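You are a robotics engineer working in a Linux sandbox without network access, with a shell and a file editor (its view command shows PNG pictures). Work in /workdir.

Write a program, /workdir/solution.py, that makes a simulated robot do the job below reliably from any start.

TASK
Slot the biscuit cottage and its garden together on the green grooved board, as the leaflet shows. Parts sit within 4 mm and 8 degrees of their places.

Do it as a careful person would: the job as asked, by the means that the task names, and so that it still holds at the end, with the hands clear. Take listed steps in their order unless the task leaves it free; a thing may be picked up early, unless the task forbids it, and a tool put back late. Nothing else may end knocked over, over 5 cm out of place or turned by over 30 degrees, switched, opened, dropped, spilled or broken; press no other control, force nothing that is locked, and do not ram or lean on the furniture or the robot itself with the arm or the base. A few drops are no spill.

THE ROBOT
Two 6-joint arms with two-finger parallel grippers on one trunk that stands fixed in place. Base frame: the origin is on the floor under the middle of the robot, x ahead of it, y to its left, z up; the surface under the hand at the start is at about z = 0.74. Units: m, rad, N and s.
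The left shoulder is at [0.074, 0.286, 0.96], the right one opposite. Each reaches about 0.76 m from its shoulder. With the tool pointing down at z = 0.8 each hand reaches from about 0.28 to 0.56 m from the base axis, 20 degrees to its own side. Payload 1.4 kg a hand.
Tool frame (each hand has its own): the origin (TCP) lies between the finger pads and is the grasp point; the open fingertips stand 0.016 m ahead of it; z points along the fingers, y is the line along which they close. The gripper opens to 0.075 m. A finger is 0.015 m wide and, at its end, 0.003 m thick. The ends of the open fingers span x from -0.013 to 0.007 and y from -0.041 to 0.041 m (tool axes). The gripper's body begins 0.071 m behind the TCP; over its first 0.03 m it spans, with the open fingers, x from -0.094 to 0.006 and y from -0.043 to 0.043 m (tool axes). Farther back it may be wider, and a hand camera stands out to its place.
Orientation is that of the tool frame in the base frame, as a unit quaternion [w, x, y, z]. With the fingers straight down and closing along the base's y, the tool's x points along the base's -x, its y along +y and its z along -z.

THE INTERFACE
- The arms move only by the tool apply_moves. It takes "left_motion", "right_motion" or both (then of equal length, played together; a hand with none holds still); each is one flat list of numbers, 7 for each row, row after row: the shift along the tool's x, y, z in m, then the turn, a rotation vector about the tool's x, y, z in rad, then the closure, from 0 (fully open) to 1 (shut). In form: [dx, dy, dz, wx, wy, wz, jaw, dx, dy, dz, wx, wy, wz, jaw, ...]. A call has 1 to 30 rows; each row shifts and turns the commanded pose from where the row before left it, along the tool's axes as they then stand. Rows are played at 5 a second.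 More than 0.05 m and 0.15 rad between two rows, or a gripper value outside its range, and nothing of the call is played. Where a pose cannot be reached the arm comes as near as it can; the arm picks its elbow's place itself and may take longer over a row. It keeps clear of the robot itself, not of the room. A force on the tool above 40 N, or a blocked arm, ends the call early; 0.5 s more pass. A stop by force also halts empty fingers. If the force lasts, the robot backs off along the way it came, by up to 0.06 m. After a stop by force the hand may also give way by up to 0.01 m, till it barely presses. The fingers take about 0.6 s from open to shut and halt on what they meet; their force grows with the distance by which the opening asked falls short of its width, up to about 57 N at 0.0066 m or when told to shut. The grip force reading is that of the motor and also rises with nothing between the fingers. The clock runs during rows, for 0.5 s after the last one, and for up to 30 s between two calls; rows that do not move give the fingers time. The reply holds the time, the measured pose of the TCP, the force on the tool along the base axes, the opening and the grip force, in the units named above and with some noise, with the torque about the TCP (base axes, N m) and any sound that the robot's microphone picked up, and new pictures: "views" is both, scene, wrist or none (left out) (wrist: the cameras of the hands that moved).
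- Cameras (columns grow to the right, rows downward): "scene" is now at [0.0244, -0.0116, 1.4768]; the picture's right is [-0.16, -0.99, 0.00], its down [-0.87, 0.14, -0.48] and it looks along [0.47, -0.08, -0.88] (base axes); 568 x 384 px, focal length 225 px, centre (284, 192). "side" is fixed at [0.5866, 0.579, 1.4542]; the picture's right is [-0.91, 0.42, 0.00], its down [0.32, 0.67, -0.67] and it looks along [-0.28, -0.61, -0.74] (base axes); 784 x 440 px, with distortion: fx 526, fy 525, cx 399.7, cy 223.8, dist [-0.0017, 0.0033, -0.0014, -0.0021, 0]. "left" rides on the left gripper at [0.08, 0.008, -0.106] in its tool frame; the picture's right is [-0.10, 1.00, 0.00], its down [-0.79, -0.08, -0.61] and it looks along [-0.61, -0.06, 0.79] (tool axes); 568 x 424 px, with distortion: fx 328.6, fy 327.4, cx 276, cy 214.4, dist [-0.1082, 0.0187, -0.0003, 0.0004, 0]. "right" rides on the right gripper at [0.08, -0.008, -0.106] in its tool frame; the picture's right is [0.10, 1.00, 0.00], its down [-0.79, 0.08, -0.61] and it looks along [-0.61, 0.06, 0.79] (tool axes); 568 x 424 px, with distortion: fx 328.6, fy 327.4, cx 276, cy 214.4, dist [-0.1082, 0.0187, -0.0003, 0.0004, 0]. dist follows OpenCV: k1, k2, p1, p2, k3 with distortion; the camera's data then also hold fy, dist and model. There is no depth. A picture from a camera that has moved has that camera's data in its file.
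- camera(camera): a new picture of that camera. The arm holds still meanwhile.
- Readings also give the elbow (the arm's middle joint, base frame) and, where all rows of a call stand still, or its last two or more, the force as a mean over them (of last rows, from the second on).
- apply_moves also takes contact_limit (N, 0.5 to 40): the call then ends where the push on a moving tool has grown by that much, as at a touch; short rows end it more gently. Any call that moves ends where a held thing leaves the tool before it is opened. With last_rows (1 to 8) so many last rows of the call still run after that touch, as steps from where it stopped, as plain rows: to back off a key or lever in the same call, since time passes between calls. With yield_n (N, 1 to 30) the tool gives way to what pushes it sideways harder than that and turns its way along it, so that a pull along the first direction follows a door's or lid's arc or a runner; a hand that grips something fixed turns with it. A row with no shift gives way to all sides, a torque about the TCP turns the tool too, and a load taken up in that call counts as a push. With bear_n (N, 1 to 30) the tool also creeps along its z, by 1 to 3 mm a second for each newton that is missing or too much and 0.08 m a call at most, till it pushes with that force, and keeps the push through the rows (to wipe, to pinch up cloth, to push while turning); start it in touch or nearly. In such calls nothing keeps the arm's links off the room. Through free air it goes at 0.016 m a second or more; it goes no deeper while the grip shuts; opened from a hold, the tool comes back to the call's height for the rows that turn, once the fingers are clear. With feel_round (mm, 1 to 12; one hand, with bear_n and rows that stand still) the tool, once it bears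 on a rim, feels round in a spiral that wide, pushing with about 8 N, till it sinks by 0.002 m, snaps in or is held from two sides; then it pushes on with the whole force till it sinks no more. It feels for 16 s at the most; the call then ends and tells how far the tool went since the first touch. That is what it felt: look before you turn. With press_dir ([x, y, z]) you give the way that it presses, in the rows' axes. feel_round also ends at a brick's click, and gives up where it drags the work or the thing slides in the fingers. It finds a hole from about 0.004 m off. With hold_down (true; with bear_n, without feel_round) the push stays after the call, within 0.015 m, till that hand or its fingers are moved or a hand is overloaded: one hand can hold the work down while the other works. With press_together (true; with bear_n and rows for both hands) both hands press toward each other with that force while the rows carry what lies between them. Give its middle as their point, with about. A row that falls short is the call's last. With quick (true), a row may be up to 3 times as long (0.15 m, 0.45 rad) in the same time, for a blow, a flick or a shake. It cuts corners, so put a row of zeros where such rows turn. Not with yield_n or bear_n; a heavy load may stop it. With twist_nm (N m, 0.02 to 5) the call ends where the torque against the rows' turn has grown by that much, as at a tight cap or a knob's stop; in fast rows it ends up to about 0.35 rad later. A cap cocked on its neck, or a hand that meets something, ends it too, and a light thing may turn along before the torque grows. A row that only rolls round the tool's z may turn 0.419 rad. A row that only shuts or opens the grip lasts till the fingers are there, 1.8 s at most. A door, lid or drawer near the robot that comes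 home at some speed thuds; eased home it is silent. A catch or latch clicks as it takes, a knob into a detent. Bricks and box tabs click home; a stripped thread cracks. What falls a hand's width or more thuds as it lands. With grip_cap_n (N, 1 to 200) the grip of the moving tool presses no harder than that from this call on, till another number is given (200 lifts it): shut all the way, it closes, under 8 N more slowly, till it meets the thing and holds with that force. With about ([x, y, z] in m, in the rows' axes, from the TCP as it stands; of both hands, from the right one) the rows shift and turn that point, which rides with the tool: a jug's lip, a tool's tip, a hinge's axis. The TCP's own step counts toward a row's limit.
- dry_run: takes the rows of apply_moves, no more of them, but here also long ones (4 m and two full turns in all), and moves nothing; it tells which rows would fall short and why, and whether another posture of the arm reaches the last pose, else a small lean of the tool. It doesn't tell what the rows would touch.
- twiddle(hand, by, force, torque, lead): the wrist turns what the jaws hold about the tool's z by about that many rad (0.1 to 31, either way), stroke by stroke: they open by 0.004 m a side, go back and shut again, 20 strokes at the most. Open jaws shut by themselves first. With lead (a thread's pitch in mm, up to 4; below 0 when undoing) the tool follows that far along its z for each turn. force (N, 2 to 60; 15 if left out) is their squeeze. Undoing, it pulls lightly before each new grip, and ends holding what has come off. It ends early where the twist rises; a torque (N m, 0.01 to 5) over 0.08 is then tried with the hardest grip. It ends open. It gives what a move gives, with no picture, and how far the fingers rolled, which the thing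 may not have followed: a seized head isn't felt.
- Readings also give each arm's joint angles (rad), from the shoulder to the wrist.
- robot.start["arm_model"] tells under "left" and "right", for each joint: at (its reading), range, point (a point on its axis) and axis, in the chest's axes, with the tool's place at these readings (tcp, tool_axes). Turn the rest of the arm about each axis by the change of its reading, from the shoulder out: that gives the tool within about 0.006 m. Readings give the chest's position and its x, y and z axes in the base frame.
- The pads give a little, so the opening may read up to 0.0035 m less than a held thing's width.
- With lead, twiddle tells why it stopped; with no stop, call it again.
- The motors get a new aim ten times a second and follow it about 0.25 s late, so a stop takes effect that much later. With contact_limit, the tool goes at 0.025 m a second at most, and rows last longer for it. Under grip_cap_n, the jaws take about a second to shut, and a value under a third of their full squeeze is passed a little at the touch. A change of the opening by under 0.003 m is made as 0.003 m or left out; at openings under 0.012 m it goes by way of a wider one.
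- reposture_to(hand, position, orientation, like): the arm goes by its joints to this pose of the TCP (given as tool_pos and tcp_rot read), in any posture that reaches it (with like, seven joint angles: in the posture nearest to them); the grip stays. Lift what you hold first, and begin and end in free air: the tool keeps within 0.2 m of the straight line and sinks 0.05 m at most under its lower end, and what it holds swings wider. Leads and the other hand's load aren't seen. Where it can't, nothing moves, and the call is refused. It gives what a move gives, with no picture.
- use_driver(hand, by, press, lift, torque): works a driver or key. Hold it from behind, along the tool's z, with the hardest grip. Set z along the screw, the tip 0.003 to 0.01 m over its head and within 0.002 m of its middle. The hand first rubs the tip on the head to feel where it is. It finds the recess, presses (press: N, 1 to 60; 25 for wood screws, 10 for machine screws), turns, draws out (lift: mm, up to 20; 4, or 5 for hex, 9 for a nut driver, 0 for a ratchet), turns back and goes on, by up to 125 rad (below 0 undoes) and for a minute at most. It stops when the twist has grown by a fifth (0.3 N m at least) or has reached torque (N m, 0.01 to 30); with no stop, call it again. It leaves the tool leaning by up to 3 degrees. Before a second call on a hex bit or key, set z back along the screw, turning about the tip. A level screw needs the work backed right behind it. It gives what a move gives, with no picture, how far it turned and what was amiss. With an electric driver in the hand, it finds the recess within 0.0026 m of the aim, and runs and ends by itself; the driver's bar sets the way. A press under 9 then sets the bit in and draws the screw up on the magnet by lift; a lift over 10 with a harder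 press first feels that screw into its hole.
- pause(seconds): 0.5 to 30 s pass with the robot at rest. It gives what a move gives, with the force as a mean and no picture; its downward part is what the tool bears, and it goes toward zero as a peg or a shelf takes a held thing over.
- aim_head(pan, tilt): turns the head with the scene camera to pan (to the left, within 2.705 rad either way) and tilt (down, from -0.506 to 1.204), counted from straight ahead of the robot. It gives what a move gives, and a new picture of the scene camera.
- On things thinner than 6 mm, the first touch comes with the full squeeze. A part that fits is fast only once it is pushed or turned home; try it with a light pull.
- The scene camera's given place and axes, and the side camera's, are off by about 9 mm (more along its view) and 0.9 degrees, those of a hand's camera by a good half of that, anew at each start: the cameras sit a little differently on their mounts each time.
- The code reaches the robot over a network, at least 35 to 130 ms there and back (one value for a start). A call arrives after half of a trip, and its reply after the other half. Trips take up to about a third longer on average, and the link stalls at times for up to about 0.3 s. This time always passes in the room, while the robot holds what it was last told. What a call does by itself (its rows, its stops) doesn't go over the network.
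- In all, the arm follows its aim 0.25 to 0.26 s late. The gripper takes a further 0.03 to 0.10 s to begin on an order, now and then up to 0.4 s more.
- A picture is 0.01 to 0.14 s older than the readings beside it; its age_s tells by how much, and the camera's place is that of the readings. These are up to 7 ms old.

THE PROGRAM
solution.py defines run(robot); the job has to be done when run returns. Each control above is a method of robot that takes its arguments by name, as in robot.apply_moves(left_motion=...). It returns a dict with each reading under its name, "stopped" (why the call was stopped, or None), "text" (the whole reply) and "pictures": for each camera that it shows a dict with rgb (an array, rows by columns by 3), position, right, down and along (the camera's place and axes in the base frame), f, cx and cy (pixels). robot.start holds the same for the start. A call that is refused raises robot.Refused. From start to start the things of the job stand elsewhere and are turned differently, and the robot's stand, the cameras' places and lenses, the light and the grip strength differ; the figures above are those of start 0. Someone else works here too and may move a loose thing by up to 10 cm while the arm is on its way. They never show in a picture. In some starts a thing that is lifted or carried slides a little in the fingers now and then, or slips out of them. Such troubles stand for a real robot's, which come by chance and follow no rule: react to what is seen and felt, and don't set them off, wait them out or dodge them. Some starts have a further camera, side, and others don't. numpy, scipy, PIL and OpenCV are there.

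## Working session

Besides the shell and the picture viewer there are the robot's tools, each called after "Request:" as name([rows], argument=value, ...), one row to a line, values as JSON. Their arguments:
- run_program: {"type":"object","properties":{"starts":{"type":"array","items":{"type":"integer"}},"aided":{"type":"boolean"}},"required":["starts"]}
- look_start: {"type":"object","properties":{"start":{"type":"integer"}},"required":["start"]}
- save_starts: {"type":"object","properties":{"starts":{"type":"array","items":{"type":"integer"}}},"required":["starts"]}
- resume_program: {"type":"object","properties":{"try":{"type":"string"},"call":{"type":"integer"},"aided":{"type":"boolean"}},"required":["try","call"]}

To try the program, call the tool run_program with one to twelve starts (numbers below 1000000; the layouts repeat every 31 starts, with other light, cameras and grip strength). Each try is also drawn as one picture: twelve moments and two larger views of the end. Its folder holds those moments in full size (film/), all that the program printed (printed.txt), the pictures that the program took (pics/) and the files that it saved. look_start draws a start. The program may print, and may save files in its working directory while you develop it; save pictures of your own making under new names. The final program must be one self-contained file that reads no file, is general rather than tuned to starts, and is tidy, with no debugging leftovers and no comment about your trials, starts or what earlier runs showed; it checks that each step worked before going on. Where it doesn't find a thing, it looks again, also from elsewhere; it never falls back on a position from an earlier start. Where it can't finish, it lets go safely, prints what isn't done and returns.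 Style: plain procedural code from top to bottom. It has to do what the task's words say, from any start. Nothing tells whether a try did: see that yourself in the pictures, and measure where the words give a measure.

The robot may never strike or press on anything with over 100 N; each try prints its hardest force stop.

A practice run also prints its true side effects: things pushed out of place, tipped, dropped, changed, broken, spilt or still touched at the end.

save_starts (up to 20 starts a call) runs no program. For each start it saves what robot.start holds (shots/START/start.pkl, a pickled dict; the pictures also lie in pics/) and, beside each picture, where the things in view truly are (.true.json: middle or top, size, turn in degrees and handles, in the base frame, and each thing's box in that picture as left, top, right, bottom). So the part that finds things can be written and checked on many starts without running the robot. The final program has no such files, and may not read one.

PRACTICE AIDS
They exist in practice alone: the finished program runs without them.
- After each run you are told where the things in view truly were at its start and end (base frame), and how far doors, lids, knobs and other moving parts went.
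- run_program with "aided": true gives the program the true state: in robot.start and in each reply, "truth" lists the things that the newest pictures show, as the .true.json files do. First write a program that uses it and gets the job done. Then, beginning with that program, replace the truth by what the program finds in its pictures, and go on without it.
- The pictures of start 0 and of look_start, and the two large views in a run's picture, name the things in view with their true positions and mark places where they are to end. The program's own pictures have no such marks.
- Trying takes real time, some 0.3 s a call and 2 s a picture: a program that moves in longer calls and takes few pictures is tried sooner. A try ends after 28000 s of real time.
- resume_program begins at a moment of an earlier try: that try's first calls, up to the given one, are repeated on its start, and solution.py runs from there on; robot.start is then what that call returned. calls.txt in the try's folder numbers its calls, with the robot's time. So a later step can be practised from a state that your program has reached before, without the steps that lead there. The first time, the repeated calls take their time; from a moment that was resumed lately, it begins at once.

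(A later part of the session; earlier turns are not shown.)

Request:
run_program(starts=[137], aided=true)

```text
start 137: the program ran to its end; ended at 179 s after 66 calls; force stops 0; side effects: none; picture: runs/061_start137/film.png
truly, at the start (base frame, m): grooved board middle [0.46, -0.053, 0.747], turned -98.0 degrees; wall biscuit middle [0.545, 0.203, 0.778], turned -92.0 degrees; wall biscuit middle [0.503, 0.204, 0.778], turned -92.0 degrees; gable biscuit middle [0.629, 0.2, 0.807], turned -92.0 degrees; gable biscuit middle [0.587, 0.201, 0.807], turned -92.0 degrees; cleft tree biscuit middle [0.578, -0.404, 0.784], turned -80.0 degrees; pointed tree biscuit middle [0.606, -0.306, 0.793], turned -80.0 degrees; frog biscuit middle [0.562, -0.313, 0.775], turned -80.0 degrees; toadstool biscuit middle [0.533, -0.412, 0.772], turned -80.0 degrees; fence biscuit middle [0.489, -0.419, 0.767], turned -80.0 degrees; fence biscuit middle [0.473, -0.329, 0.767], turned -80.0 degrees; fence biscuit middle [0.445, -0.427, 0.767], turned -80.0 degrees; fence biscuit middle [0.429, -0.336, 0.767], turned -80.0 degrees; gate biscuit middle [0.518, -0.321, 0.771], turned -80.0 degrees; roof biscuit middle [0.42, 0.224, 0.744], turned -74.0 degrees; roof biscuit middle [0.33, 0.198, 0.744], turned -91.0 degrees
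truly, at the end (base frame, m): grooved board middle [0.46, -0.053, 0.747], turned -98.0 degrees; wall biscuit middle [0.545, 0.203, 0.778], turned -92.0 degrees; wall biscuit middle [0.503, 0.204, 0.778], turned -92.0 degrees; gable biscuit middle [0.629, 0.2, 0.807], turned -92.0 degrees; gable biscuit middle [0.587, 0.201, 0.807], turned -92.0 degrees; cleft tree biscuit middle [0.578, -0.404, 0.784], turned -80.0 degrees; pointed tree biscuit middle [0.606, -0.306, 0.793], turned -80.0 degrees; frog biscuit middle [0.562, -0.313, 0.775], turned -80.0 degrees; toadstool biscuit middle [0.533, -0.412, 0.772], turned -80.0 degrees; fence biscuit middle [0.489, -0.419, 0.767], turned -80.0 degrees; fence biscuit middle [0.473, -0.329, 0.767], turned -80.0 degrees; fence biscuit middle [0.445, -0.427, 0.767], turned -80.0 degrees; fence biscuit middle [0.429, -0.336, 0.767], turned -80.0 degrees; gate biscuit middle [0.518, -0.321, 0.771], turned -80.0 degrees; roof biscuit middle [0.42, 0.224, 0.744], turned -74.0 degrees; roof biscuit middle [0.33, 0.198, 0.744], turned -91.0 degrees
base left [ 0.1  0.2  0.8  0.  -0.2 -0. ] [1.  0.4 1.2 0.1 0.2 0.2]
drift left [ 2.2 -7.1 -5.3 -0.3 -1.3 -0.5] [1.1 0.4 1.1 0.1 0.2 0.2]
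took 0.8000000000000043 None [ 0.035 -0.019  0.     0.04  -0.038  0.016  0.016] [-0.  -0.3 -0.2] t: 42.2|left_tool_pos: [0.3322, 0.3233, 1.1438]|left_tcp_rot: [0.486, 0.004, 0.874, -0.003]|left_for
after left [ 0.   0.3  0.5 -0.1 -0.1  0.2] [1.1 0.2 1.2 0.  0.3 0.3]
drift left [-1.8  7.1  6.2  0.2  1.   0.6] [0.7 0.5 0.9 0.1 0.2 0.2]
took 0.7999999999999972 None [-0.027  0.021  0.    -0.051  0.046 -0.012 -0.013] [-0.9  0.6 -0.5] t: 76.5|left_tool_pos: [0.3299, 0.3294, 1.1489]|left_tcp_rot: [0.482, -0.001, 0.876, 0.0]|left_force
after left [ 0.2  0.1  0.7 -0.  -0.2  0. ] [0.9 0.4 1.1 0.1 0.2 0.2]
base right [-0.2  0.  -0.2  0.2 -0.1  0.1] [1.  0.2 1.1 0.1 0.3 0.2]
drift right [ 2.1 -7.1 -6.2 -0.1 -1.2 -0.5] [1.1 0.3 1.6 0.1 0.4 0.1]
took 0.7999999999999972 None [-0.038 -0.014  0.     0.044 -0.042 -0.021 -0.013] [ 0.2  0.3 -0.3] t: 127.8|left_tool_pos: [0.3303, 0.3303, 1.1497]|left_tcp_rot: [0.48, -0.001, 0.877, 0.002]|left_for
after right [ 0.   0.1 -0.   0.1 -0.  -0. ] [1.  0.5 1.7 0.  0.4 0.2]
drift right [-2.1  6.9  6.2  0.4  1.   0.3] [1.1 0.5 1.4 0.  0.3 0.3]
took 0.9000000000000057 None [ 0.026  0.025  0.    -0.055  0.052  0.013  0.019] [-0.2  0.6 -0.2] t: 162.3|left_tool_pos: [0.3303, 0.3303, 1.1499]|left_tcp_rot: [0.48, -0.001, 0.877, 0.002]|left_for
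after right [-0.1  0.1  0.  -0.2 -0.2 -0.1] [0.9 0.2 1.4 0.  0.3 0.2]
```

```bash
cd /workdir; ls; wc -l src/*.py
```

```text
__pycache__
armcal.pkl
armcal.py
armcal2.py
boardba.py
boardfit.py
brief.py
core.py
core_old.py
dev2.py
dev3.py
devlib.py
devrun.py
devw.py
dr.sh
e1.py
e2.py
ed.py
fake.py
fakerun.py
fallback1.py
fing0.py
kin.py
kinfit.py
layout.json
lib0.py
mk.sh
mkdrop.py
pics
pl.sh
plantest.py
rackba.py
reach0.py
rect0.py
rect1.py
res.py
runs
shots
sm.sh
sol_dev.py
sol_drop.py
solution.py
src
src_old
src_v1
src_v10
src_v2
src_v3
src_v4
src_v5
src_v6
src_v7
src_v8
src_v9
start0
t.py
t2.py
top.py
v
    59 src/a_head.py
   152 src/b_solids.py
    73 src/c_shapes.py
    84 src/d_arm.py
   169 src/e_vision.py
   202 src/f_world.py
   363 src/g_plan.py
   204 src/h_move.py
   361 src/i_look.py
   409 src/j_job.py
    87 src/k_run.py
  2163 total
```

```bash
cd /workdir; cat src/h_move.py
```

```text
# ---------------------------------------------------------------- moving

PARK = {hand: joints_for(SHOULDER[hand], shift(0.33, y, 1.15) @ turn(y=-1.0) @ DOWN)
        for hand, y in zip(HANDS, (0.33, -0.31))}
LEVERS = np.array([0.5, 0.5, 0.45, 0.3, 0.22, 0.13])
MOST_LEAD, ARM_ROOM = 14 * MM, 22 * MM


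def as_read(world, hand, joints):
    """The pose that the tool reads when the joints truly stand at these angles."""
    return links_at(SHOULDER[hand], joints - joint_bias(world, hand))[-1]


def lead_of(world, hand):
    """How far the commanded pose lies from where the tool has come to rest, in the tool's axes."""
    return to_six(inv(read_pose(world["reading"], hand)) @ world["aim"][hand])


def slackness(world, hand):
    """How many times farther than usual the tool trails its command, now that the arm is stretched so far."""
    return max(1.0, (np.linalg.norm((pose_of(world, hand) - SHOULDER[hand])[:2, 3]) / 0.46) ** 2)


def between(start, end, step):
    six = to_six(inv(start) @ end)
    count = int(np.ceil(max(np.linalg.norm(six[:3]) / step, np.linalg.norm(six[3:]) / min(0.145, 5 * step), 1)))
    return [start @ from_six(six * (i + 1) / count) for i in range(count)]


def play(world, hand, aims, step=0.03, **options):
    """Leads the commanded pose through these aims and lets the arm come to rest; False where it was cut short."""
    poses = [world["aim"][hand]]
    for aim in aims:
        poses += between(poses[-1], aim, step)
    rows = [[*to_six(inv(a) @ b), world["jaw"][hand]] for a, b in zip(poses, poses[1:] + poses[-1:])]
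    for first in range(0, len(rows), 30):
        reply = world["robot"].apply_moves(**{hand + "_motion": np.ravel(rows[first:first + 30]).tolist()}, **options)
        take_reading(world, reply)
        if reply["stopped"] or "out of reach" in reply["text"]:
            world["aim"][hand] = read_pose(reply, hand)
            return False
    world["aim"][hand] = poses[-1]
    return True


def set_opening(world, hand, opening):
    world["jaw"][hand] = float(np.clip(1 - opening / FULL_OPENING, 0, 1))


def shortened(vector, most):
    return vector * min(1, most / (np.linalg.norm(vector) + 1e-9))


def arms_apart(world, hand, joints):
    """How far this arm, at these joint angles, is from the other one: as the arms truly stand or as they read."""
    stands = {hand: joints, other(hand): true_joints(world, other(hand))}
    true = [arm_bodies(shoulder_of(world, each), stands[each], FULL_OPENING) for each in HANDS]
    read = [arm_bodies(SHOULDER[each], stands[each] - joint_bias(world, each), FULL_OPENING) for each in HANDS]
    return min(cKDTree(skin_of(left)).query(skin_of(right), distance_upper_bound=0.1)[0].min()
               for left, right in (true, read))


def make_way(world, hand, joints, wanted=ARM_ROOM):
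    """Parks the other hand, if it is empty and this arm would come nearer than wanted; False if it is still in the way."""
    if arms_apart(world, hand, joints) >= wanted:
        return True
    if not children(world, other(hand)):
        park(world, other(hand))
    return arms_apart(world, hand, joints) >= ARM_ROOM


def glide(world, hand, goal, step=6 * MM):
    """Goes straight to this tool pose, keeping the lead that the joints' friction needs but no more."""
    make_way(world, hand, joints_for(shoulder_of(world, hand), goal))
    lead, axes = lead_of(world, hand), read_pose(world["reading"], hand)[:3, :3]
    ahead, slack = axes @ lead[:3], slackness(world, hand)
    ahead = np.r_[shortened(ahead[:2], 4.5 * MM * np.sqrt(slack)), shortened(ahead[2:], 7 * MM * slack)]
    lead = np.r_[ahead @ axes, shortened(lead[3:], 1.5 * DEG)]
    joints = np.clip(joints_for(shoulder_of(world, hand), goal) - joint_bias(world, hand), JOINT_LOW, JOINT_HIGH)
    return play(world, hand, [links_at(SHOULDER[hand], joints)[-1] @ from_six(lead)], step)


def reach(world, hand, goal, tolerance, tries=4):
    """Glides to this tool pose until the readings agree; False if it is held up.

    The tolerance is one length, or three in the tool's axes."""
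    for _ in range(tries):
        miss = to_six(inv(goal) @ pose_of(world, hand))
        if (np.abs(miss[:3]) < tolerance).all() and np.abs(miss[3:]).max() < 1.5 * DEG:
            break
        if not glide(world, hand, goal) or np.linalg.norm(lead_of(world, hand)[:3]) > MOST_LEAD * slackness(world, hand):
            return False
    return True


def relax(world, hand):
    """Takes the push off the tool."""
    play(world, hand, [read_pose(world["reading"], hand)])


def sway(world, hand, first, second):
    """Leads the tool twice round the ellipse with these half axes, while its push stays."""
    points = [np.sin(angle) * first + np.cos(angle) * second for angle in np.arange(25) * np.pi / 6]
    return play(world, hand, [shift(*point) @ world["aim"][hand] for point in points] + [world["aim"][hand]])


def lifted(shoulder, joints, height):
    """The joints with the tool raised by this much, and drawn in as far as the reach demands."""
    tool = links_at(shoulder, joints)[-1]
    inward = unit((shoulder - tool)[:3, 3] * (1, 1, 0))
    for back in np.arange(0, 0.17, 0.02) if height else ():
        joints = joints_for(shoulder, shift(*(UP * height + inward * back)) @ tool)
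        joints = np.clip(joints, JOINT_LOW + 0.12, JOINT_HIGH - 0.12)
        if joints[2] > 0.65:
            break
    return joints


def joint_line(start, end, step):
    count = int(np.ceil(np.linalg.norm((end - start) * LEVERS) / step + 1e-6))
    return [start + (end - start) * (i + 1) / count for i in range(count)]


def room_along(world, around, hand, start, end, opening, floor):
    """The least room round the arm and what it holds on this line of joints; it stops looking below floor."""
    held = carry(inv(pose_of(world, hand)), np.r_[np.zeros((0, 3)), *(
        skin_of(bodies_of(world, [name]))[::4] for name in children(world, hand))])
    room, line = FAR, joint_line(start, end, 0.022)
    for joints in line[::4] + line[2::4] + line[1::2]:
        room = min(room, arm_gap(world, around, hand, joints, opening, held, 2))
        if room <= floor:
            break
    return room


def find_path(world, hand, goal, opening, arms):
    """Up, across and down again, no higher than it takes: the corners in joints, and the room they leave."""
    around, shoulder, ends = surroundings(world, children(world, hand), arms), shoulder_of(world, hand), []
    for joints in (true_joints(world, hand), goal):
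        floor = min(room_along(world, around, hand, joints, joints, opening, -1), 8 * MM) - 3 * MM
        vias = {height: lifted(shoulder, joints, height) for height in (0, 0.025, 0.05, 0.085, 0.12, 0.17)}
        ends.append([])
        for height, via in vias.items():
            if room_along(world, around, hand, ends[-1][-1][1] if ends[-1] else via, via, opening, floor) <= floor:
                break
            ends[-1].append((height, via))
    paths = [(a + b, [first, last]) for a, first in ends[0] for b, last in ends[1]]
    paths += [(1 + a + b, [first, PARK[hand], last]) for a, first in ends[0][-2:] for b, last in ends[1][-2:]]
    first, last = (end[-1][1] for end in ends)
    for mix in world["random"].random((16, 7)):
        paths.append((2, [first, lifted(shoulder, first + (last - first) * mix[:6], 0.01 + 0.2 * mix[6]), last]))
    best, most = None, 0.0
    for effort, vias in sorted(paths, key=lambda path: path[0]):
        if most > (28 if effort < 2 else 14) * MM:
            break
        room = FAR
        for a, b in zip(vias, vias[1:]):
            room = min(room, room_along(world, around, hand, a, b, opening, most + 2 * MM)) if room > most + 2 * MM else 0
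        if room > most + 2 * MM:
            best, most = vias + [goal], room
    return best, most


def travel(world, hand, goal, opening=None):
    """Takes the arm through free air to these joint angles; an empty other hand makes way if need be.

    The fingers narrow to the opening before they set out, or widen to it once they are there. Nothing holds
    the tool back on the way, so a long lead at the end means that the command has drifted."""
    width = min(opening or FULL_OPENING, world["reading"][hand + "_grip_width"])
    if not (goal is PARK[hand] or make_way(world, hand, goal, 60 * MM) or park(world, hand) and make_way(world, hand, goal)):
        return False
    path, room = find_path(world, hand, goal, width, arm_now(world, other(hand)))
    if room < 20 * MM and goal is not PARK[hand] and not children(world, other(hand)) and not parked(world, other(hand)):
        park(world, other(hand))
        path, room = find_path(world, hand, goal, width, arm_now(world, other(hand)))
    if room < 5 * MM:
        return False
    line = [true_joints(world, hand)]
    for corner, step in zip(path, (0.025, *[0.05] * (len(path) - 2), 0.02)):
        if np.abs(corner - line[-1]).max() > 1e-3:
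            line += joint_line(line[-1], corner, step) + [corner]
    if opening == width:
        set_opening(world, hand, opening)
    arrived = play(world, hand, [world["aim"][hand]] + [as_read(world, hand, joints) for joints in line[1:]], 0.048)
    if np.linalg.norm(lead_of(world, hand)[:3]) > 10 * MM * slackness(world, hand):
        world["aim"][hand] = read_pose(world["reading"], hand)
    if arrived and opening and opening > width + MM:
        set_opening(world, hand, opening)
        play(world, hand, [])
    return arrived


def parked(world, hand):
    return np.abs(true_joints(world, hand) - PARK[hand]).max() < 0.15


def park(world, hand):
    return parked(world, hand) or travel(world, hand, PARK[hand])


def park_both(world):
    """Draws both hands back, whichever of them is in the other's way."""
    for hand in HANDS + HANDS[:1]:
        park(world, hand)
```

```bash
cd /workdir; cat src/k_run.py; cat src/j_job.py
```

```text
# ---------------------------------------------------------------- the job

def open_work(world, kind):
    """The places of this kind that are not yet filled, and the parts that are not yet in a place."""
    places, names = [], [name for name, thing in world["things"].items() if thing["kind"] == kind]
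    for place in PLACES[kind]:
        there = [name for name in names if world["things"][name]["parent"] == "board"
                 and sits_at(world, name, pose_of(world, "board") @ place)]
        if there:
            names.remove(there[0])
        else:
            places.append(place)
    return places, names


def build(world, kind):
    """Fills the places of one kind of part, the hardest first, but a fallen part before all; True once all are filled."""
    world["failed"] = []
    for _ in range(2 * len(PLACES[kind]) + 10):
        places, names = open_work(world, kind)
        hands_full = any(children(world, hand) for hand in HANDS)
        if not places or hands_full or any(missing(world, name) for name in ["board", *names]):
            break
        fallen = [name for name in names if has_fallen(world["things"][name])]
        plans = [plan_route(world, kind, fallen[:1] or names, place) for place in places]
        costs = [plan["cost"] if plan else np.inf for plan in plans]
        if max(costs) > AWKWARD and not fallen and ease_reach(world, kind, names, places[np.argmax(costs)]):
            continue
        plan = (min if fallen else max)(filter(None, plans), key=lambda plan: plan["cost"], default=None)
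        if plan is None:
            break
        if not (take(world, plan) and deliver(world, plan)):
            world["failed"].append(plan)
    return not open_work(world, kind)[0]


def review(world):
    """Looks the work over from both sides, and searches for any part that is plainly no longer where it was set."""
    shares = {name: [] for name in children(world, "board") if world["things"][name]["kind"] not in COVERED}
    for hand in HANDS:
        if watch(world, hand, showing(world, "board"), (0.22, 0.3), (40, 70)):
            view = look(world, hand)
            if fits(track(world, view, "board", NUDGED)):
                for name, seen in shares.items():
                    seen += [share for share in [track(world, view, name, UNSETTLED)] if share is not None]
        park(world, hand)
    for name, seen in shares.items():
        if not (fits(max(seen, default=None)) and in_place(world, name)):
            inspect(world, name) or seek(world, name)


def clear_hands(world):
    """Puts down on the table whatever a hand still holds, and draws both hands back."""
    for hand in HANDS:
        for name in children(world, hand):
            grip = grip_at(inv(world["things"][name]["local"]), world["reading"][hand + "_grip_width"] / MM, 0)
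            station = station_for_held(world, hand, grip, name, dumping_seats(world, name))
            if station:
                travel(world, hand, joints_for(shoulder_of(world, hand), shift(z=2 * MM) @ station["tools"][0]))
            world["things"][name].update(parent=None, local=pose_of(world, name))
            set_opening(world, hand, opening_for(grip, 4 * MM))
            play(world, hand, [])
    park_both(world)


def assemble(world):
    """Follows the leaflet step by step, then looks the work over and mends what has come out of place."""
    if not survey(world):
        print("Not done: the board or some of the kit was not found.")
    elif all(build(world, kind) for kind in ORDER):
        return_board(world)
        review(world)
        for kind in ORDER:
            if kind not in COVERED:
                build(world, kind)


def run(robot):
    world = new_world(robot)
    for stage in (assemble, clear_hands):
        try:
            stage(world)
        except robot.Refused as refusal:
            print("The robot refused a call:", refusal)
    for kind in ORDER:
        if open_work(world, kind)[0]:
            print(f"Not done: {len(open_work(world, kind)[0])} x {kind} not in place.")
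# ---------------------------------------------------------------- taking and setting parts

IN_HAND = spread(1.5, 0.6, 1.5, 0.6, 2, 0.6)
SLIDES = (spread(4, 0.3, 4, 0.5, 6, 0.5), spread(10, 0.5, 10, 2, 18, 2))
PRESSED = spread(0.7, 0.2, 0.7, 0.4, 4, 0.4)
THIN = 12 * MM


def jostle(world, plate):
    """Allows for a loose plate having shifted a little under a part."""
    if plate:
        loosen(world, plate, on_table(0.7, 0.4))


def standoff(world, hand, name, tool, opening):
    """The pose, just clear of the part, from which the fingers slide straight onto it at this tool pose."""
    shoulder, around = shoulder_of(world, hand), surroundings(world, [name])
    part, out = cKDTree(skin_of(bodies_of(world, [name]))), way_out(pose_of(world, name))
    if opening < THIN + 14 * MM:
        out = unit(out - (out @ tool[:3, 1]) * tool[:3, 1])
    options = [(-np.inf, shift(*out * 0.02) @ tool)]
    for way in (out, unit(out - tool[:3, 2]), -tool[:3, 2]):
        room = 12 * MM
        for far in np.arange(0.02, 0.11, 0.01):
            pose = shift(*way * far) @ tool
            if strain(world, hand, pose) == np.inf:
                break
            joints = joints_for(shoulder, pose)
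            room = min(room, arm_gap(world, around, hand, joints, opening))
            clear = min(part.query(skin_of(arm_bodies(shoulder, joints, 0)[:2]))[0].min(), 18 * MM)
            options.append((room + clear - far / 20, pose))
    return max(options, key=lambda option: option[0])[1]


def squeeze(world, hand, grip, kind):
    """Shuts the fingers gently: to a capped force or, on a biscuit's faces, where a cap is overshot, to a set opening.

    The jaws go by whole millimetres from where they stand, by twice that when under 10 mm, and make up any
    rest with a jerk; so the opening asked for lies just over one of these steps."""
    if grip["width"] < THIN:
        set_opening(world, hand, 5.15 * MM + 2 * ((world["reading"][hand + "_grip_width"] - 0.35 * MM) % MM))
        play(world, hand, [world["aim"][hand]] * 4, grip_cap_n=200)
        return
    set_opening(world, hand, 0)
    for _ in range(4):
        width = world["reading"][hand + "_grip_width"]
        play(world, hand, [world["aim"][hand]], grip_cap_n=4 if kind == "gumdrop" else 10)
        if width - world["reading"][hand + "_grip_width"] < MM:
            break


def holding(world, hand, grip):
    width, force = (world["reading"][hand + key] for key in ("_grip_width", "_gripper_force"))
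    return -5 * MM < width - grip["width"] < 4 * MM and (force > 1.5 or grip["width"] > THIN)


def still_there(world, hand, name):
    """Looks at a thing once more before this hand goes down to it, if need be with the other hand too."""
    return (fits(track(world, look(world, hand), name, NUDGED))
            or watch(world, other(hand), showing(world, name))
            and fits(track(world, look(world, other(hand)), name, NUDGED)))


def take(world, plan):
    """Looks for the part once more, grips it and lifts it out of its seat; True if the hand then holds it."""
    hand, grip, name = plan["hand"], plan["grip"], plan["pick"]["name"]
    kind, group = world["things"][name]["kind"], world["things"][name]["parent"] or name
    opening, tool = opening_for(grip, 8 * MM), plan["pick"]["likeness"] @ grip["tool"]
    planned = pose_of(world, name) @ tool
    away = standoff(world, hand, name, planned, opening) @ inv(planned)
    if not travel(world, hand, joints_for(shoulder_of(world, hand), away @ planned), opening):
        return False
    if not still_there(world, hand, group):
        seek(world, group)
        return False
    goal = pose_of(world, name) @ tool
    if np.linalg.norm(to_six(inv(planned) @ goal) * (1, 1, 1, 0.1, 0.1, 0.1)) > 12 * MM:
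        return False
    arrived = (reach(world, hand, away @ goal, np.array([3, 1.2, 6]) * MM)
               and reach(world, hand, shift(*away[:3, 3] * 0.35) @ goal, np.array([3, 1.2, 4]) * MM, 2)
               and reach(world, hand, goal, np.array([2, 1, 1.5]) * MM, 3))
    if arrived:
        squeeze(world, hand, grip, kind)
    if not (arrived and holding(world, hand, grip)):
        set_opening(world, hand, opening)
        relax(world, hand)
        reach(world, hand, away @ goal, 6 * MM)
        if not inspect(world, name):
            seek(world, name)
        return False
    out = way_out(pose_of(world, name))
    off = to_six(inv(goal) @ pose_of(world, hand)) * (1, 0, 1, 0, 1, 0)
    world["things"][name].update(parent=hand, local=inv(grip["tool"] @ turn(x=-grip["skew"]) @ from_six(off)))
    reset_unknowns(world, name, own_axes(world, name, IN_HAND))
    jostle(world, plan["pick"]["parent"])
    reach(world, hand, shift(*out * (plan["pick"]["entry"] + HOVER + 4 * MM)) @ pose_of(world, hand), 4 * MM)
    return True


def target_of(world, seat):
    """The pose in which a part is let go in this seat."""
    return pose_of(world, seat["parent"]) @ seat["local"] @ seat["tilt"] @ seat["likeness"]


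def offset_from(world, name, target, way):
    """How high the part is above the target pose, and the most that a point near its foot is aside of it."""
    skin = SKINS[world["things"][name]["kind"]]
    points = skin[skin[:, 2] < 30 * MM][::7]
    off = carry(pose_of(world, name), points) - carry(target, points)
    return (off @ way).mean(), np.linalg.norm(off - np.outer(off @ way, way), axis=1).max()


def line_up(world, hand, name, seat, way):
    """Brings the held part to rest just above its seat, checking each step by camera; True if it is then in line."""
    for _ in range(8):
        height, aside = offset_from(world, name, target_of(world, seat), way)
        if aside < 0.9 * MM and height < seat["entry"] + 8 * MM:
            return True
        hover = shift(*way * np.clip(height - MM, seat["entry"] + 4 * MM, seat["entry"] + 7 * MM))
        if not glide(world, hand, hover @ target_of(world, seat) @ inv(world["things"][name]["local"])):
            return False
        if seat["parent"]:
            track(world, look(world, hand), seat["parent"])
    return offset_from(world, name, target_of(world, seat), way)[1] < 2.5 * MM


def lower(world, hand, name, target, way):
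    """Feeds the held part in step by step; True once it is down.

    Where slots or holes catch, it is raised and centred, or swayed under a light push. On a groove's rim
    that would only tip it in the fingers."""
    goal = target @ inv(world["things"][name]["local"])
    height, centrings, sways = offset_from(world, name, target, way)[0], 0, 0
    while height > 1.2 * MM:
        step = min(5.5 * MM, height + 2 * MM)
        if not glide(world, hand, shift(*way * (height - step)) @ goal, 4 * MM):
            return False
        before, (height, aside) = height, offset_from(world, name, target, way)
        push = -way @ pose_of(world, hand)[:3, :3] @ lead_of(world, hand)[:3]
        if before - height < 0.4 * step and push > 6 * MM * slackness(world, hand):
            if height < 3 * MM:
                break
            if world["things"][name]["kind"] not in ENTRY or sways == 2:
                return False
            if aside > 1.7 * MM and centrings <= sways:
                centrings += 1
                relax(world, hand)
                reach(world, hand, shift(*way * (height + 3 * MM)) @ goal, MM, 3)
            elif aside < 5 * MM:
                sways += 1
                sway(world, hand, target[:3, 0] * (3.5 + sways) * MM, np.cross(way, target[:3, 0]) * 4 * MM)
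            else:
                return False
            height = offset_from(world, name, target, way)[0]
    return True


def look_at_held(world, cameras, name, group, slacks):
    """Measures the held part against what it goes into; tells whether the cameras saw the one, and the other."""
    part_seen = group_seen = False
    for camera in cameras:
        view = look(world, camera)
        group_seen |= group is None or fits(track(world, view, group, NUDGED))
        part_seen |= fits(track(world, view, name, () if part_seen else slacks))
    return part_seen, group_seen


def has_stayed(world, name, seat, camera):
    """Checks that a part sits where it was let go; it takes views from three sides to tell that it does not."""
    kind, local = world["things"][name]["kind"], seat["local"] @ seat["likeness"]
    for needed in (GOOD_SHARE, 0.6, 0.6):
        put(world, name, kind, seat["parent"], local, SETTLED if seat["parent"] else own_axes(world, name, on_table(3, 2)))
        share = confirm(world, look(world, camera), name)
        seated = seat["parent"] is None or sits_at(world, name, pose_of(world, seat["parent"]) @ local)
        if seated and (share or 0) >= needed:
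            return True
        unlike = pose_of(world, camera + " camera")[:3, 3]
        camera = next((hand for hand in (other(camera), camera)
                       if watch(world, hand, [name], (0.2, 0.3), (25, 75), unlike)), camera)
    return fits(share) or inspect(world, name) or seek(world, name)


def let_go(world, hand, grip, name, seat, camera):
    """Opens the fingers, draws them clear and looks at the part."""
    opening = opening_for(grip, 4 * MM)
    set_opening(world, hand, opening)
    play(world, hand, [], grip_cap_n=200)
    let_go_at = seat["local"] @ (np.eye(4) if seat["parent"] else seat["tilt"]) @ seat["likeness"]
    put(world, name, world["things"][name]["kind"], seat["parent"], let_go_at, SETTLED)
    jostle(world, seat["parent"])
    reach(world, hand, standoff(world, hand, name, pose_of(world, hand), opening), 6 * MM, 2)
    has_stayed(world, name, seat, camera)


def set_in(world, hand, grip, name, seat):
    """Carries the held part to a seat, feeds it in and lets go once it is seen to be down; False if it never is."""
    group, way = seat["parent"], way_out(pose_of(world, seat["parent"]) @ seat["local"])
    hover = shift(*way * (seat["entry"] + HOVER + 3 * MM)) @ target_of(world, seat) @ grip["tool"]
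    if not travel(world, hand, joints_for(shoulder_of(world, hand), hover)):
        return False
    cameras, misses = [hand], 0
    for _ in range(4):
        if not holding(world, hand, grip):
            return False
        unlike = pose_of(world, cameras[0] + " camera")[:3, 3]
        cameras = [other(hand)] * watch(world, other(hand), [name], unlike=unlike) + [hand]
        part_seen, group_seen = look_at_held(world, cameras, name, group, SLIDES)
        misses += not group_seen
        if misses == 2:
            seek(world, group)
            return False
        if np.linalg.norm(to_six(world["things"][name]["local"] @ grip["tool"]) * (1, 1, 1, 0.06, 0.06, 0.06)) > 12 * MM:
            return False
        if not (part_seen and group_seen and line_up(world, hand, name, seat, way)):
            continue
        down = lower(world, hand, name, target_of(world, seat), way)
        relax(world, hand)
        jostle(world, group)
        loosen(world, name, own_axes(world, name, PRESSED))
        if holding(world, hand, grip) and (down or offset_from(world, name, target_of(world, seat), way)[0] < 6 * MM):
            if not look_at_held(world, cameras[:1], name, group, ())[0]:
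                look_at_held(world, cameras, name, group, SLIDES)
            height, aside = offset_from(world, name, target_of(world, seat), way)
            if height < 4.5 * MM and aside < 4 * MM:
                let_go(world, hand, grip, name, seat, cameras[0])
                return True
        rise = seat["entry"] + HOVER + 3 * MM - offset_from(world, name, target_of(world, seat), way)[0]
        reach(world, hand, shift(*way * rise) @ pose_of(world, hand), 4 * MM, 2)
    return False


def station_for_held(world, hand, grip, name, seats):
    return best_station(world, {None: surroundings(world, [name])}, hand,
                        stations(world, hand, grip, world["things"][name]["kind"], seats), opening_for(grip, 4 * MM), np.inf)


def deliver(world, plan):
    """Sets the held part in one of its seats or, failing that, anywhere it can wait; True if it got to its seat.

    A part that slips from the fingers is looked for in the seat under it, else all over the table."""
    hand, name, seat = plan["hand"], plan["pick"]["name"], plan["place"]
    kind = world["things"][name]["kind"]
    for attempt in range(9):
        if not holding(world, hand, plan["grip"]):
            break
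        grip = dict(plan["grip"], tool=inv(world["things"][name]["local"]))
        seats = plan["targets"] if attempt < 4 else waiting_seats(world, kind) if attempt < 7 else dumping_seats(world, name)
        station = station_for_held(world, hand, grip, name, seats)
        seat = station or seat
        if station and set_in(world, hand, grip, name, station):
            return attempt < 4
    if not holding(world, hand, plan["grip"]):
        under = [each for each in (seat, plan["pick"]) if each["parent"] and np.linalg.norm(
            (target_of(world, each) - pose_of(world, name))[:3, 3] * (1, 1, 0.2)) < 0.02]
        if under:
            let_go(world, hand, plan["grip"], name, under[0], other(hand))
        else:
            set_opening(world, hand, opening_for(plan["grip"], 4 * MM))
            relax(world, hand)
            seek(world, name)
    return False


# ---------------------------------------------------------------- sliding things into reach

RAKE_OPENING = {"board": 2 * MM, "roof": 66 * MM, "gumdrop": 8 * MM}
RAKE_SLACK = {"board": 6 * MM, "roof": 3 * MM, "gumdrop": 6 * MM}
SLIDE_LENGTHS = {"board": (0.04, 0.08), "roof": (0.05, 0.08), "gumdrop": (0.04, 0.07, 0.11, 0.15, 0.2)}
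MOST_DRAWN, AWKWARD, HOPELESS = 0.045, 2.5, 10


def rake_options(kind, axis):
    """Where in a thing's frame the fingertips can slide it along this axis: behind a rail of the board, in a
    roof's two holes, or low down behind a gumdrop. Each option is a tool pose and its cost."""
    fingers = skin_of([{"pose": shift(y=side * RAKE_OPENING[kind] / 2), "solids": FINGERS[side]} for side in (-1, 1)])
    across, ball = np.cross(UP, axis), kind == "gumdrop"
    for lean, tilt, heading in product(np.arange(-50, 51, 10) if ball else np.arange(-30, 31, 15),
                                       np.arange(-70, 71, 5) if ball else [0], (0, 90, 180, 270)):
        tool = (turn(*across * lean * DEG) @ turn(*axis * tilt * DEG)
                @ turn(z=np.arctan2(axis[1], axis[0]) + heading * DEG) @ DOWN)
        cost, tips = (lean ** 2 + tilt ** 2) * DEG ** 2, carry(tool, fingers)
        floor = tips[:, 2].min()
        tips = tips[tips[:, 2] < floor + {"board": 9, "roof": 1, "gumdrop": 20}[kind] * MM]
        ahead = tips @ axis + ball * np.interp((tips[:, 2] - floor) / MM + 3, *GUMDROP.T[::-1]) * MM
        touch = tips[ahead > ahead.max() - 2 * MM].mean(0)
        front = axis * ahead.max() + across * (touch @ across) + UP * floor
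        if kind == "board":
            for rail in SHAPES["board"][1:1 + len(BOARD_GROOVES)]:
                low, high = np.sort(carry(rail["frame"], rail["box"]), 0)
                point = np.clip(-axis, low + 7 * MM * np.abs(across), high - 7 * MM * np.abs(across))
                behind = point + 2.5 * MM * UP - RAKE_SLACK[kind] * axis
                yield shift(*behind - front) @ tool, cost + abs(point @ across) / 0.02
        elif kind == "roof" and abs(tool[0, 1]) > 0.99:
            yield shift(*3 * MM * UP - front) @ tool, cost
        elif ball and touch[2] - floor < 14 * MM and touch @ tool[:3, 2] > 0:
            yield shift(*3 * MM * UP - RAKE_SLACK[kind] * axis - front) @ tool, cost + heading % 180 / 200


def above(tool):
    return shift(z=0.014) @ tool @ shift(z=-0.025)


def plan_rake(world, name, axis, distance):
    """Each hand and tool pose, in the thing's frame, with the room to slide it so far along this axis; best first."""
    kind, pose, options = world["things"][name]["kind"], pose_of(world, name), []
    with_it, without_it = surroundings(world, []), surroundings(world, [name, *children(world, name)])
    stroke = [shift(*axis * far) for far in np.arange(distance + RAKE_SLACK[kind], 0, -0.02)]
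    for (tool, cost), hand in product(rake_options(kind, axis), HANDS):
        effort = max(strain(world, hand, pose @ each) for each in (tool, stroke[0] @ tool, above(tool)))
        options.append((cost + effort, hand, tool))
    for cost, hand, tool in sorted(options, key=lambda option: option[0]):
        shoulder = shoulder_of(world, hand)
        checks = [(above(tool), with_it, 6 * MM), (tool, without_it if kind == "roof" else with_it, MM)]
        if cost < np.inf and all(arm_gap(world, around, hand, joints_for(shoulder, pose @ each), RAKE_OPENING[kind]) > least
                                 for each, around, least in checks + [(step @ tool, without_it, 2 * MM) for step in stroke]):
            yield hand, tool


def rake(world, name, axis, distance):
    """Slides a thing along one of its own axes with the fingertips and looks where it went; False if no hand gets there."""
    kind, planned = world["things"][name]["kind"], pose_of(world, name)
    for hand, tool in islice(plan_rake(world, name, axis, distance), 4):
        if travel(world, hand, joints_for(shoulder_of(world, hand), planned @ above(tool)), RAKE_OPENING[kind]):
            break
    else:
        return False
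    if not still_there(world, hand, name):
        return seek(world, name)
    pose = pose_of(world, name)
    way, start = pose[:3, :3] @ axis, pose @ tool
    if (np.linalg.norm((pose - planned)[:3, 3]) < 8 * MM and reach(world, hand, shift(z=0.014) @ start, 1.5 * MM)
            and reach(world, hand, start, 1.2 * MM, 2)):
        for far in np.linspace(0, distance + RAKE_SLACK[kind], int(distance / 0.025) + 3)[1:]:
            lag = glide(world, hand, shift(*way * far) @ start, 4 * MM) and far - (pose_of(world, hand) - start)[:3, 3] @ way
            if not lag or lag > 0.025:
                break
        else:
            play(world, hand, [shift(*way * lag) @ world["aim"][hand]], 4 * MM)
    moved = way * max((pose_of(world, hand) - start)[:3, 3] @ way - RAKE_SLACK[kind], 0)
    relax(world, hand)
    world["drawn"] += moved * (name == "board")
    lay_down(world, name, shift(*moved) @ pose)
    for clear in (shift(*0.012 * UP - 4 * MM * way) @ pose_of(world, hand), shift(*moved) @ pose @ above(tool)):
        glide(world, hand, clear)
    return still_there(world, hand, name) or seek(world, name)


def free_slides(world, name):
    """The straight slides of a thing that bump into nothing and that a hand can do, as axis and distance.

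    Those that end most in the open come first."""
    kind, pose, group = world["things"][name]["kind"], pose_of(world, name), [name, *children(world, name)]
    skin, around, slides = skin_of(bodies_of(world, group))[::5], surroundings(world, group), []
    least = min(gap(around, skin, np.zeros(len(skin))) - MM, 4 * MM)
    if kind == "gumdrop":
        axes = [turn(z=angle)[:3, 0] @ pose[:3, :3] for angle in np.arange(0, 360, 5) * DEG]
    else:
        axes = [turn(z=angle)[:3, 0].round() for angle in np.arange(0, 360, 90) * DEG]
    for number, axis in enumerate(axes):
        for distance in SLIDE_LENGTHS[kind]:
            swept = np.concatenate([skin + pose[:3, :3] @ axis * far for far in np.arange(distance, 0, -0.01)])
            end = carry(pose, axis * distance)
            if end[0] < min(world["front"] + 0.03, pose[0, 3]) or gap(around, swept, np.zeros(len(swept))) < least:
                break
            crowding = max(0.07 - around["things"].query(end)[0], 0) + 2 * max(0.06 - end[1] + world["wall"], 0)
            slides.append((crowding + abs(end[0] - 0.35) / 4 + distance / 6, number, distance))
    possible = cache(lambda number, distance: any(plan_rake(world, name, axes[number], distance)))
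    return ((axes[number], distance) for _, number, distance in sorted(slides)
            if possible(number, 0.0) and possible(number, distance))


def hardship(world, kind, sources, targets):
    """The cost of the best move between these seats, up to a limit."""
    plan = plan_move(world, kind, sources, targets)
    return min(plan["cost"], HOPELESS) if plan else HOPELESS


def ease_reach(world, kind, names, place):
    """Slides a part that is hard to pick up, or else the board, to where the hands do better; False if nothing helps."""
    targets, sources = seats_for(kind, place), seats_of(world, names)
    loose = [name for name in names if kind in RAKE_OPENING and world["things"][name]["parent"] is None]
    picking = hardship(world, kind, sources, sources) if loose else 0
    stuck = picking > DETOUR
    for name in [*loose, "board"] if picking == HOPELESS else loose if stuck else ["board"]:
        thing, options = world["things"][name], []
        home = thing["local"]
        for axis, distance in chain([(UP, 0.0)], islice(free_slides(world, name), 8)):
            thing["local"] = home @ shift(*axis * distance)
            sources = seats_of(world, [name] if name in loose else names)
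            hard_end = sources if stuck else targets
            cost = min(hardship(world, kind, sources, targets), hardship(world, kind, hard_end, hard_end) + 2 * DETOUR)
            thing["local"] = home
            too_far = name == "board" and np.linalg.norm(world["drawn"] + home[:3, :3] @ axis * distance) > MOST_DRAWN
            options.append((cost + (0.7 + too_far if distance else 0), axis, distance))
            if stuck and cost < 1:
                break
        for cost, axis, distance in sorted(options[1:], key=lambda option: option[0]):
            if cost < options[0][0] and rake(world, name, axis, distance):
                return True
    return False


def return_board(world):
    """Slides the board back to within a few centimetres of where it was, as long as that makes headway."""
    away = np.inf
    while MOST_DRAWN < np.linalg.norm(world["drawn"]) < away - 5 * MM:
        drawn, away = world["drawn"] @ pose_of(world, "board")[:3, :3], np.linalg.norm(world["drawn"])
        axis = -np.sign(drawn) * (np.abs(drawn) == np.abs(drawn).max())
        rake(world, "board", axis, min(abs(drawn @ axis) - 0.02, 0.07))
```

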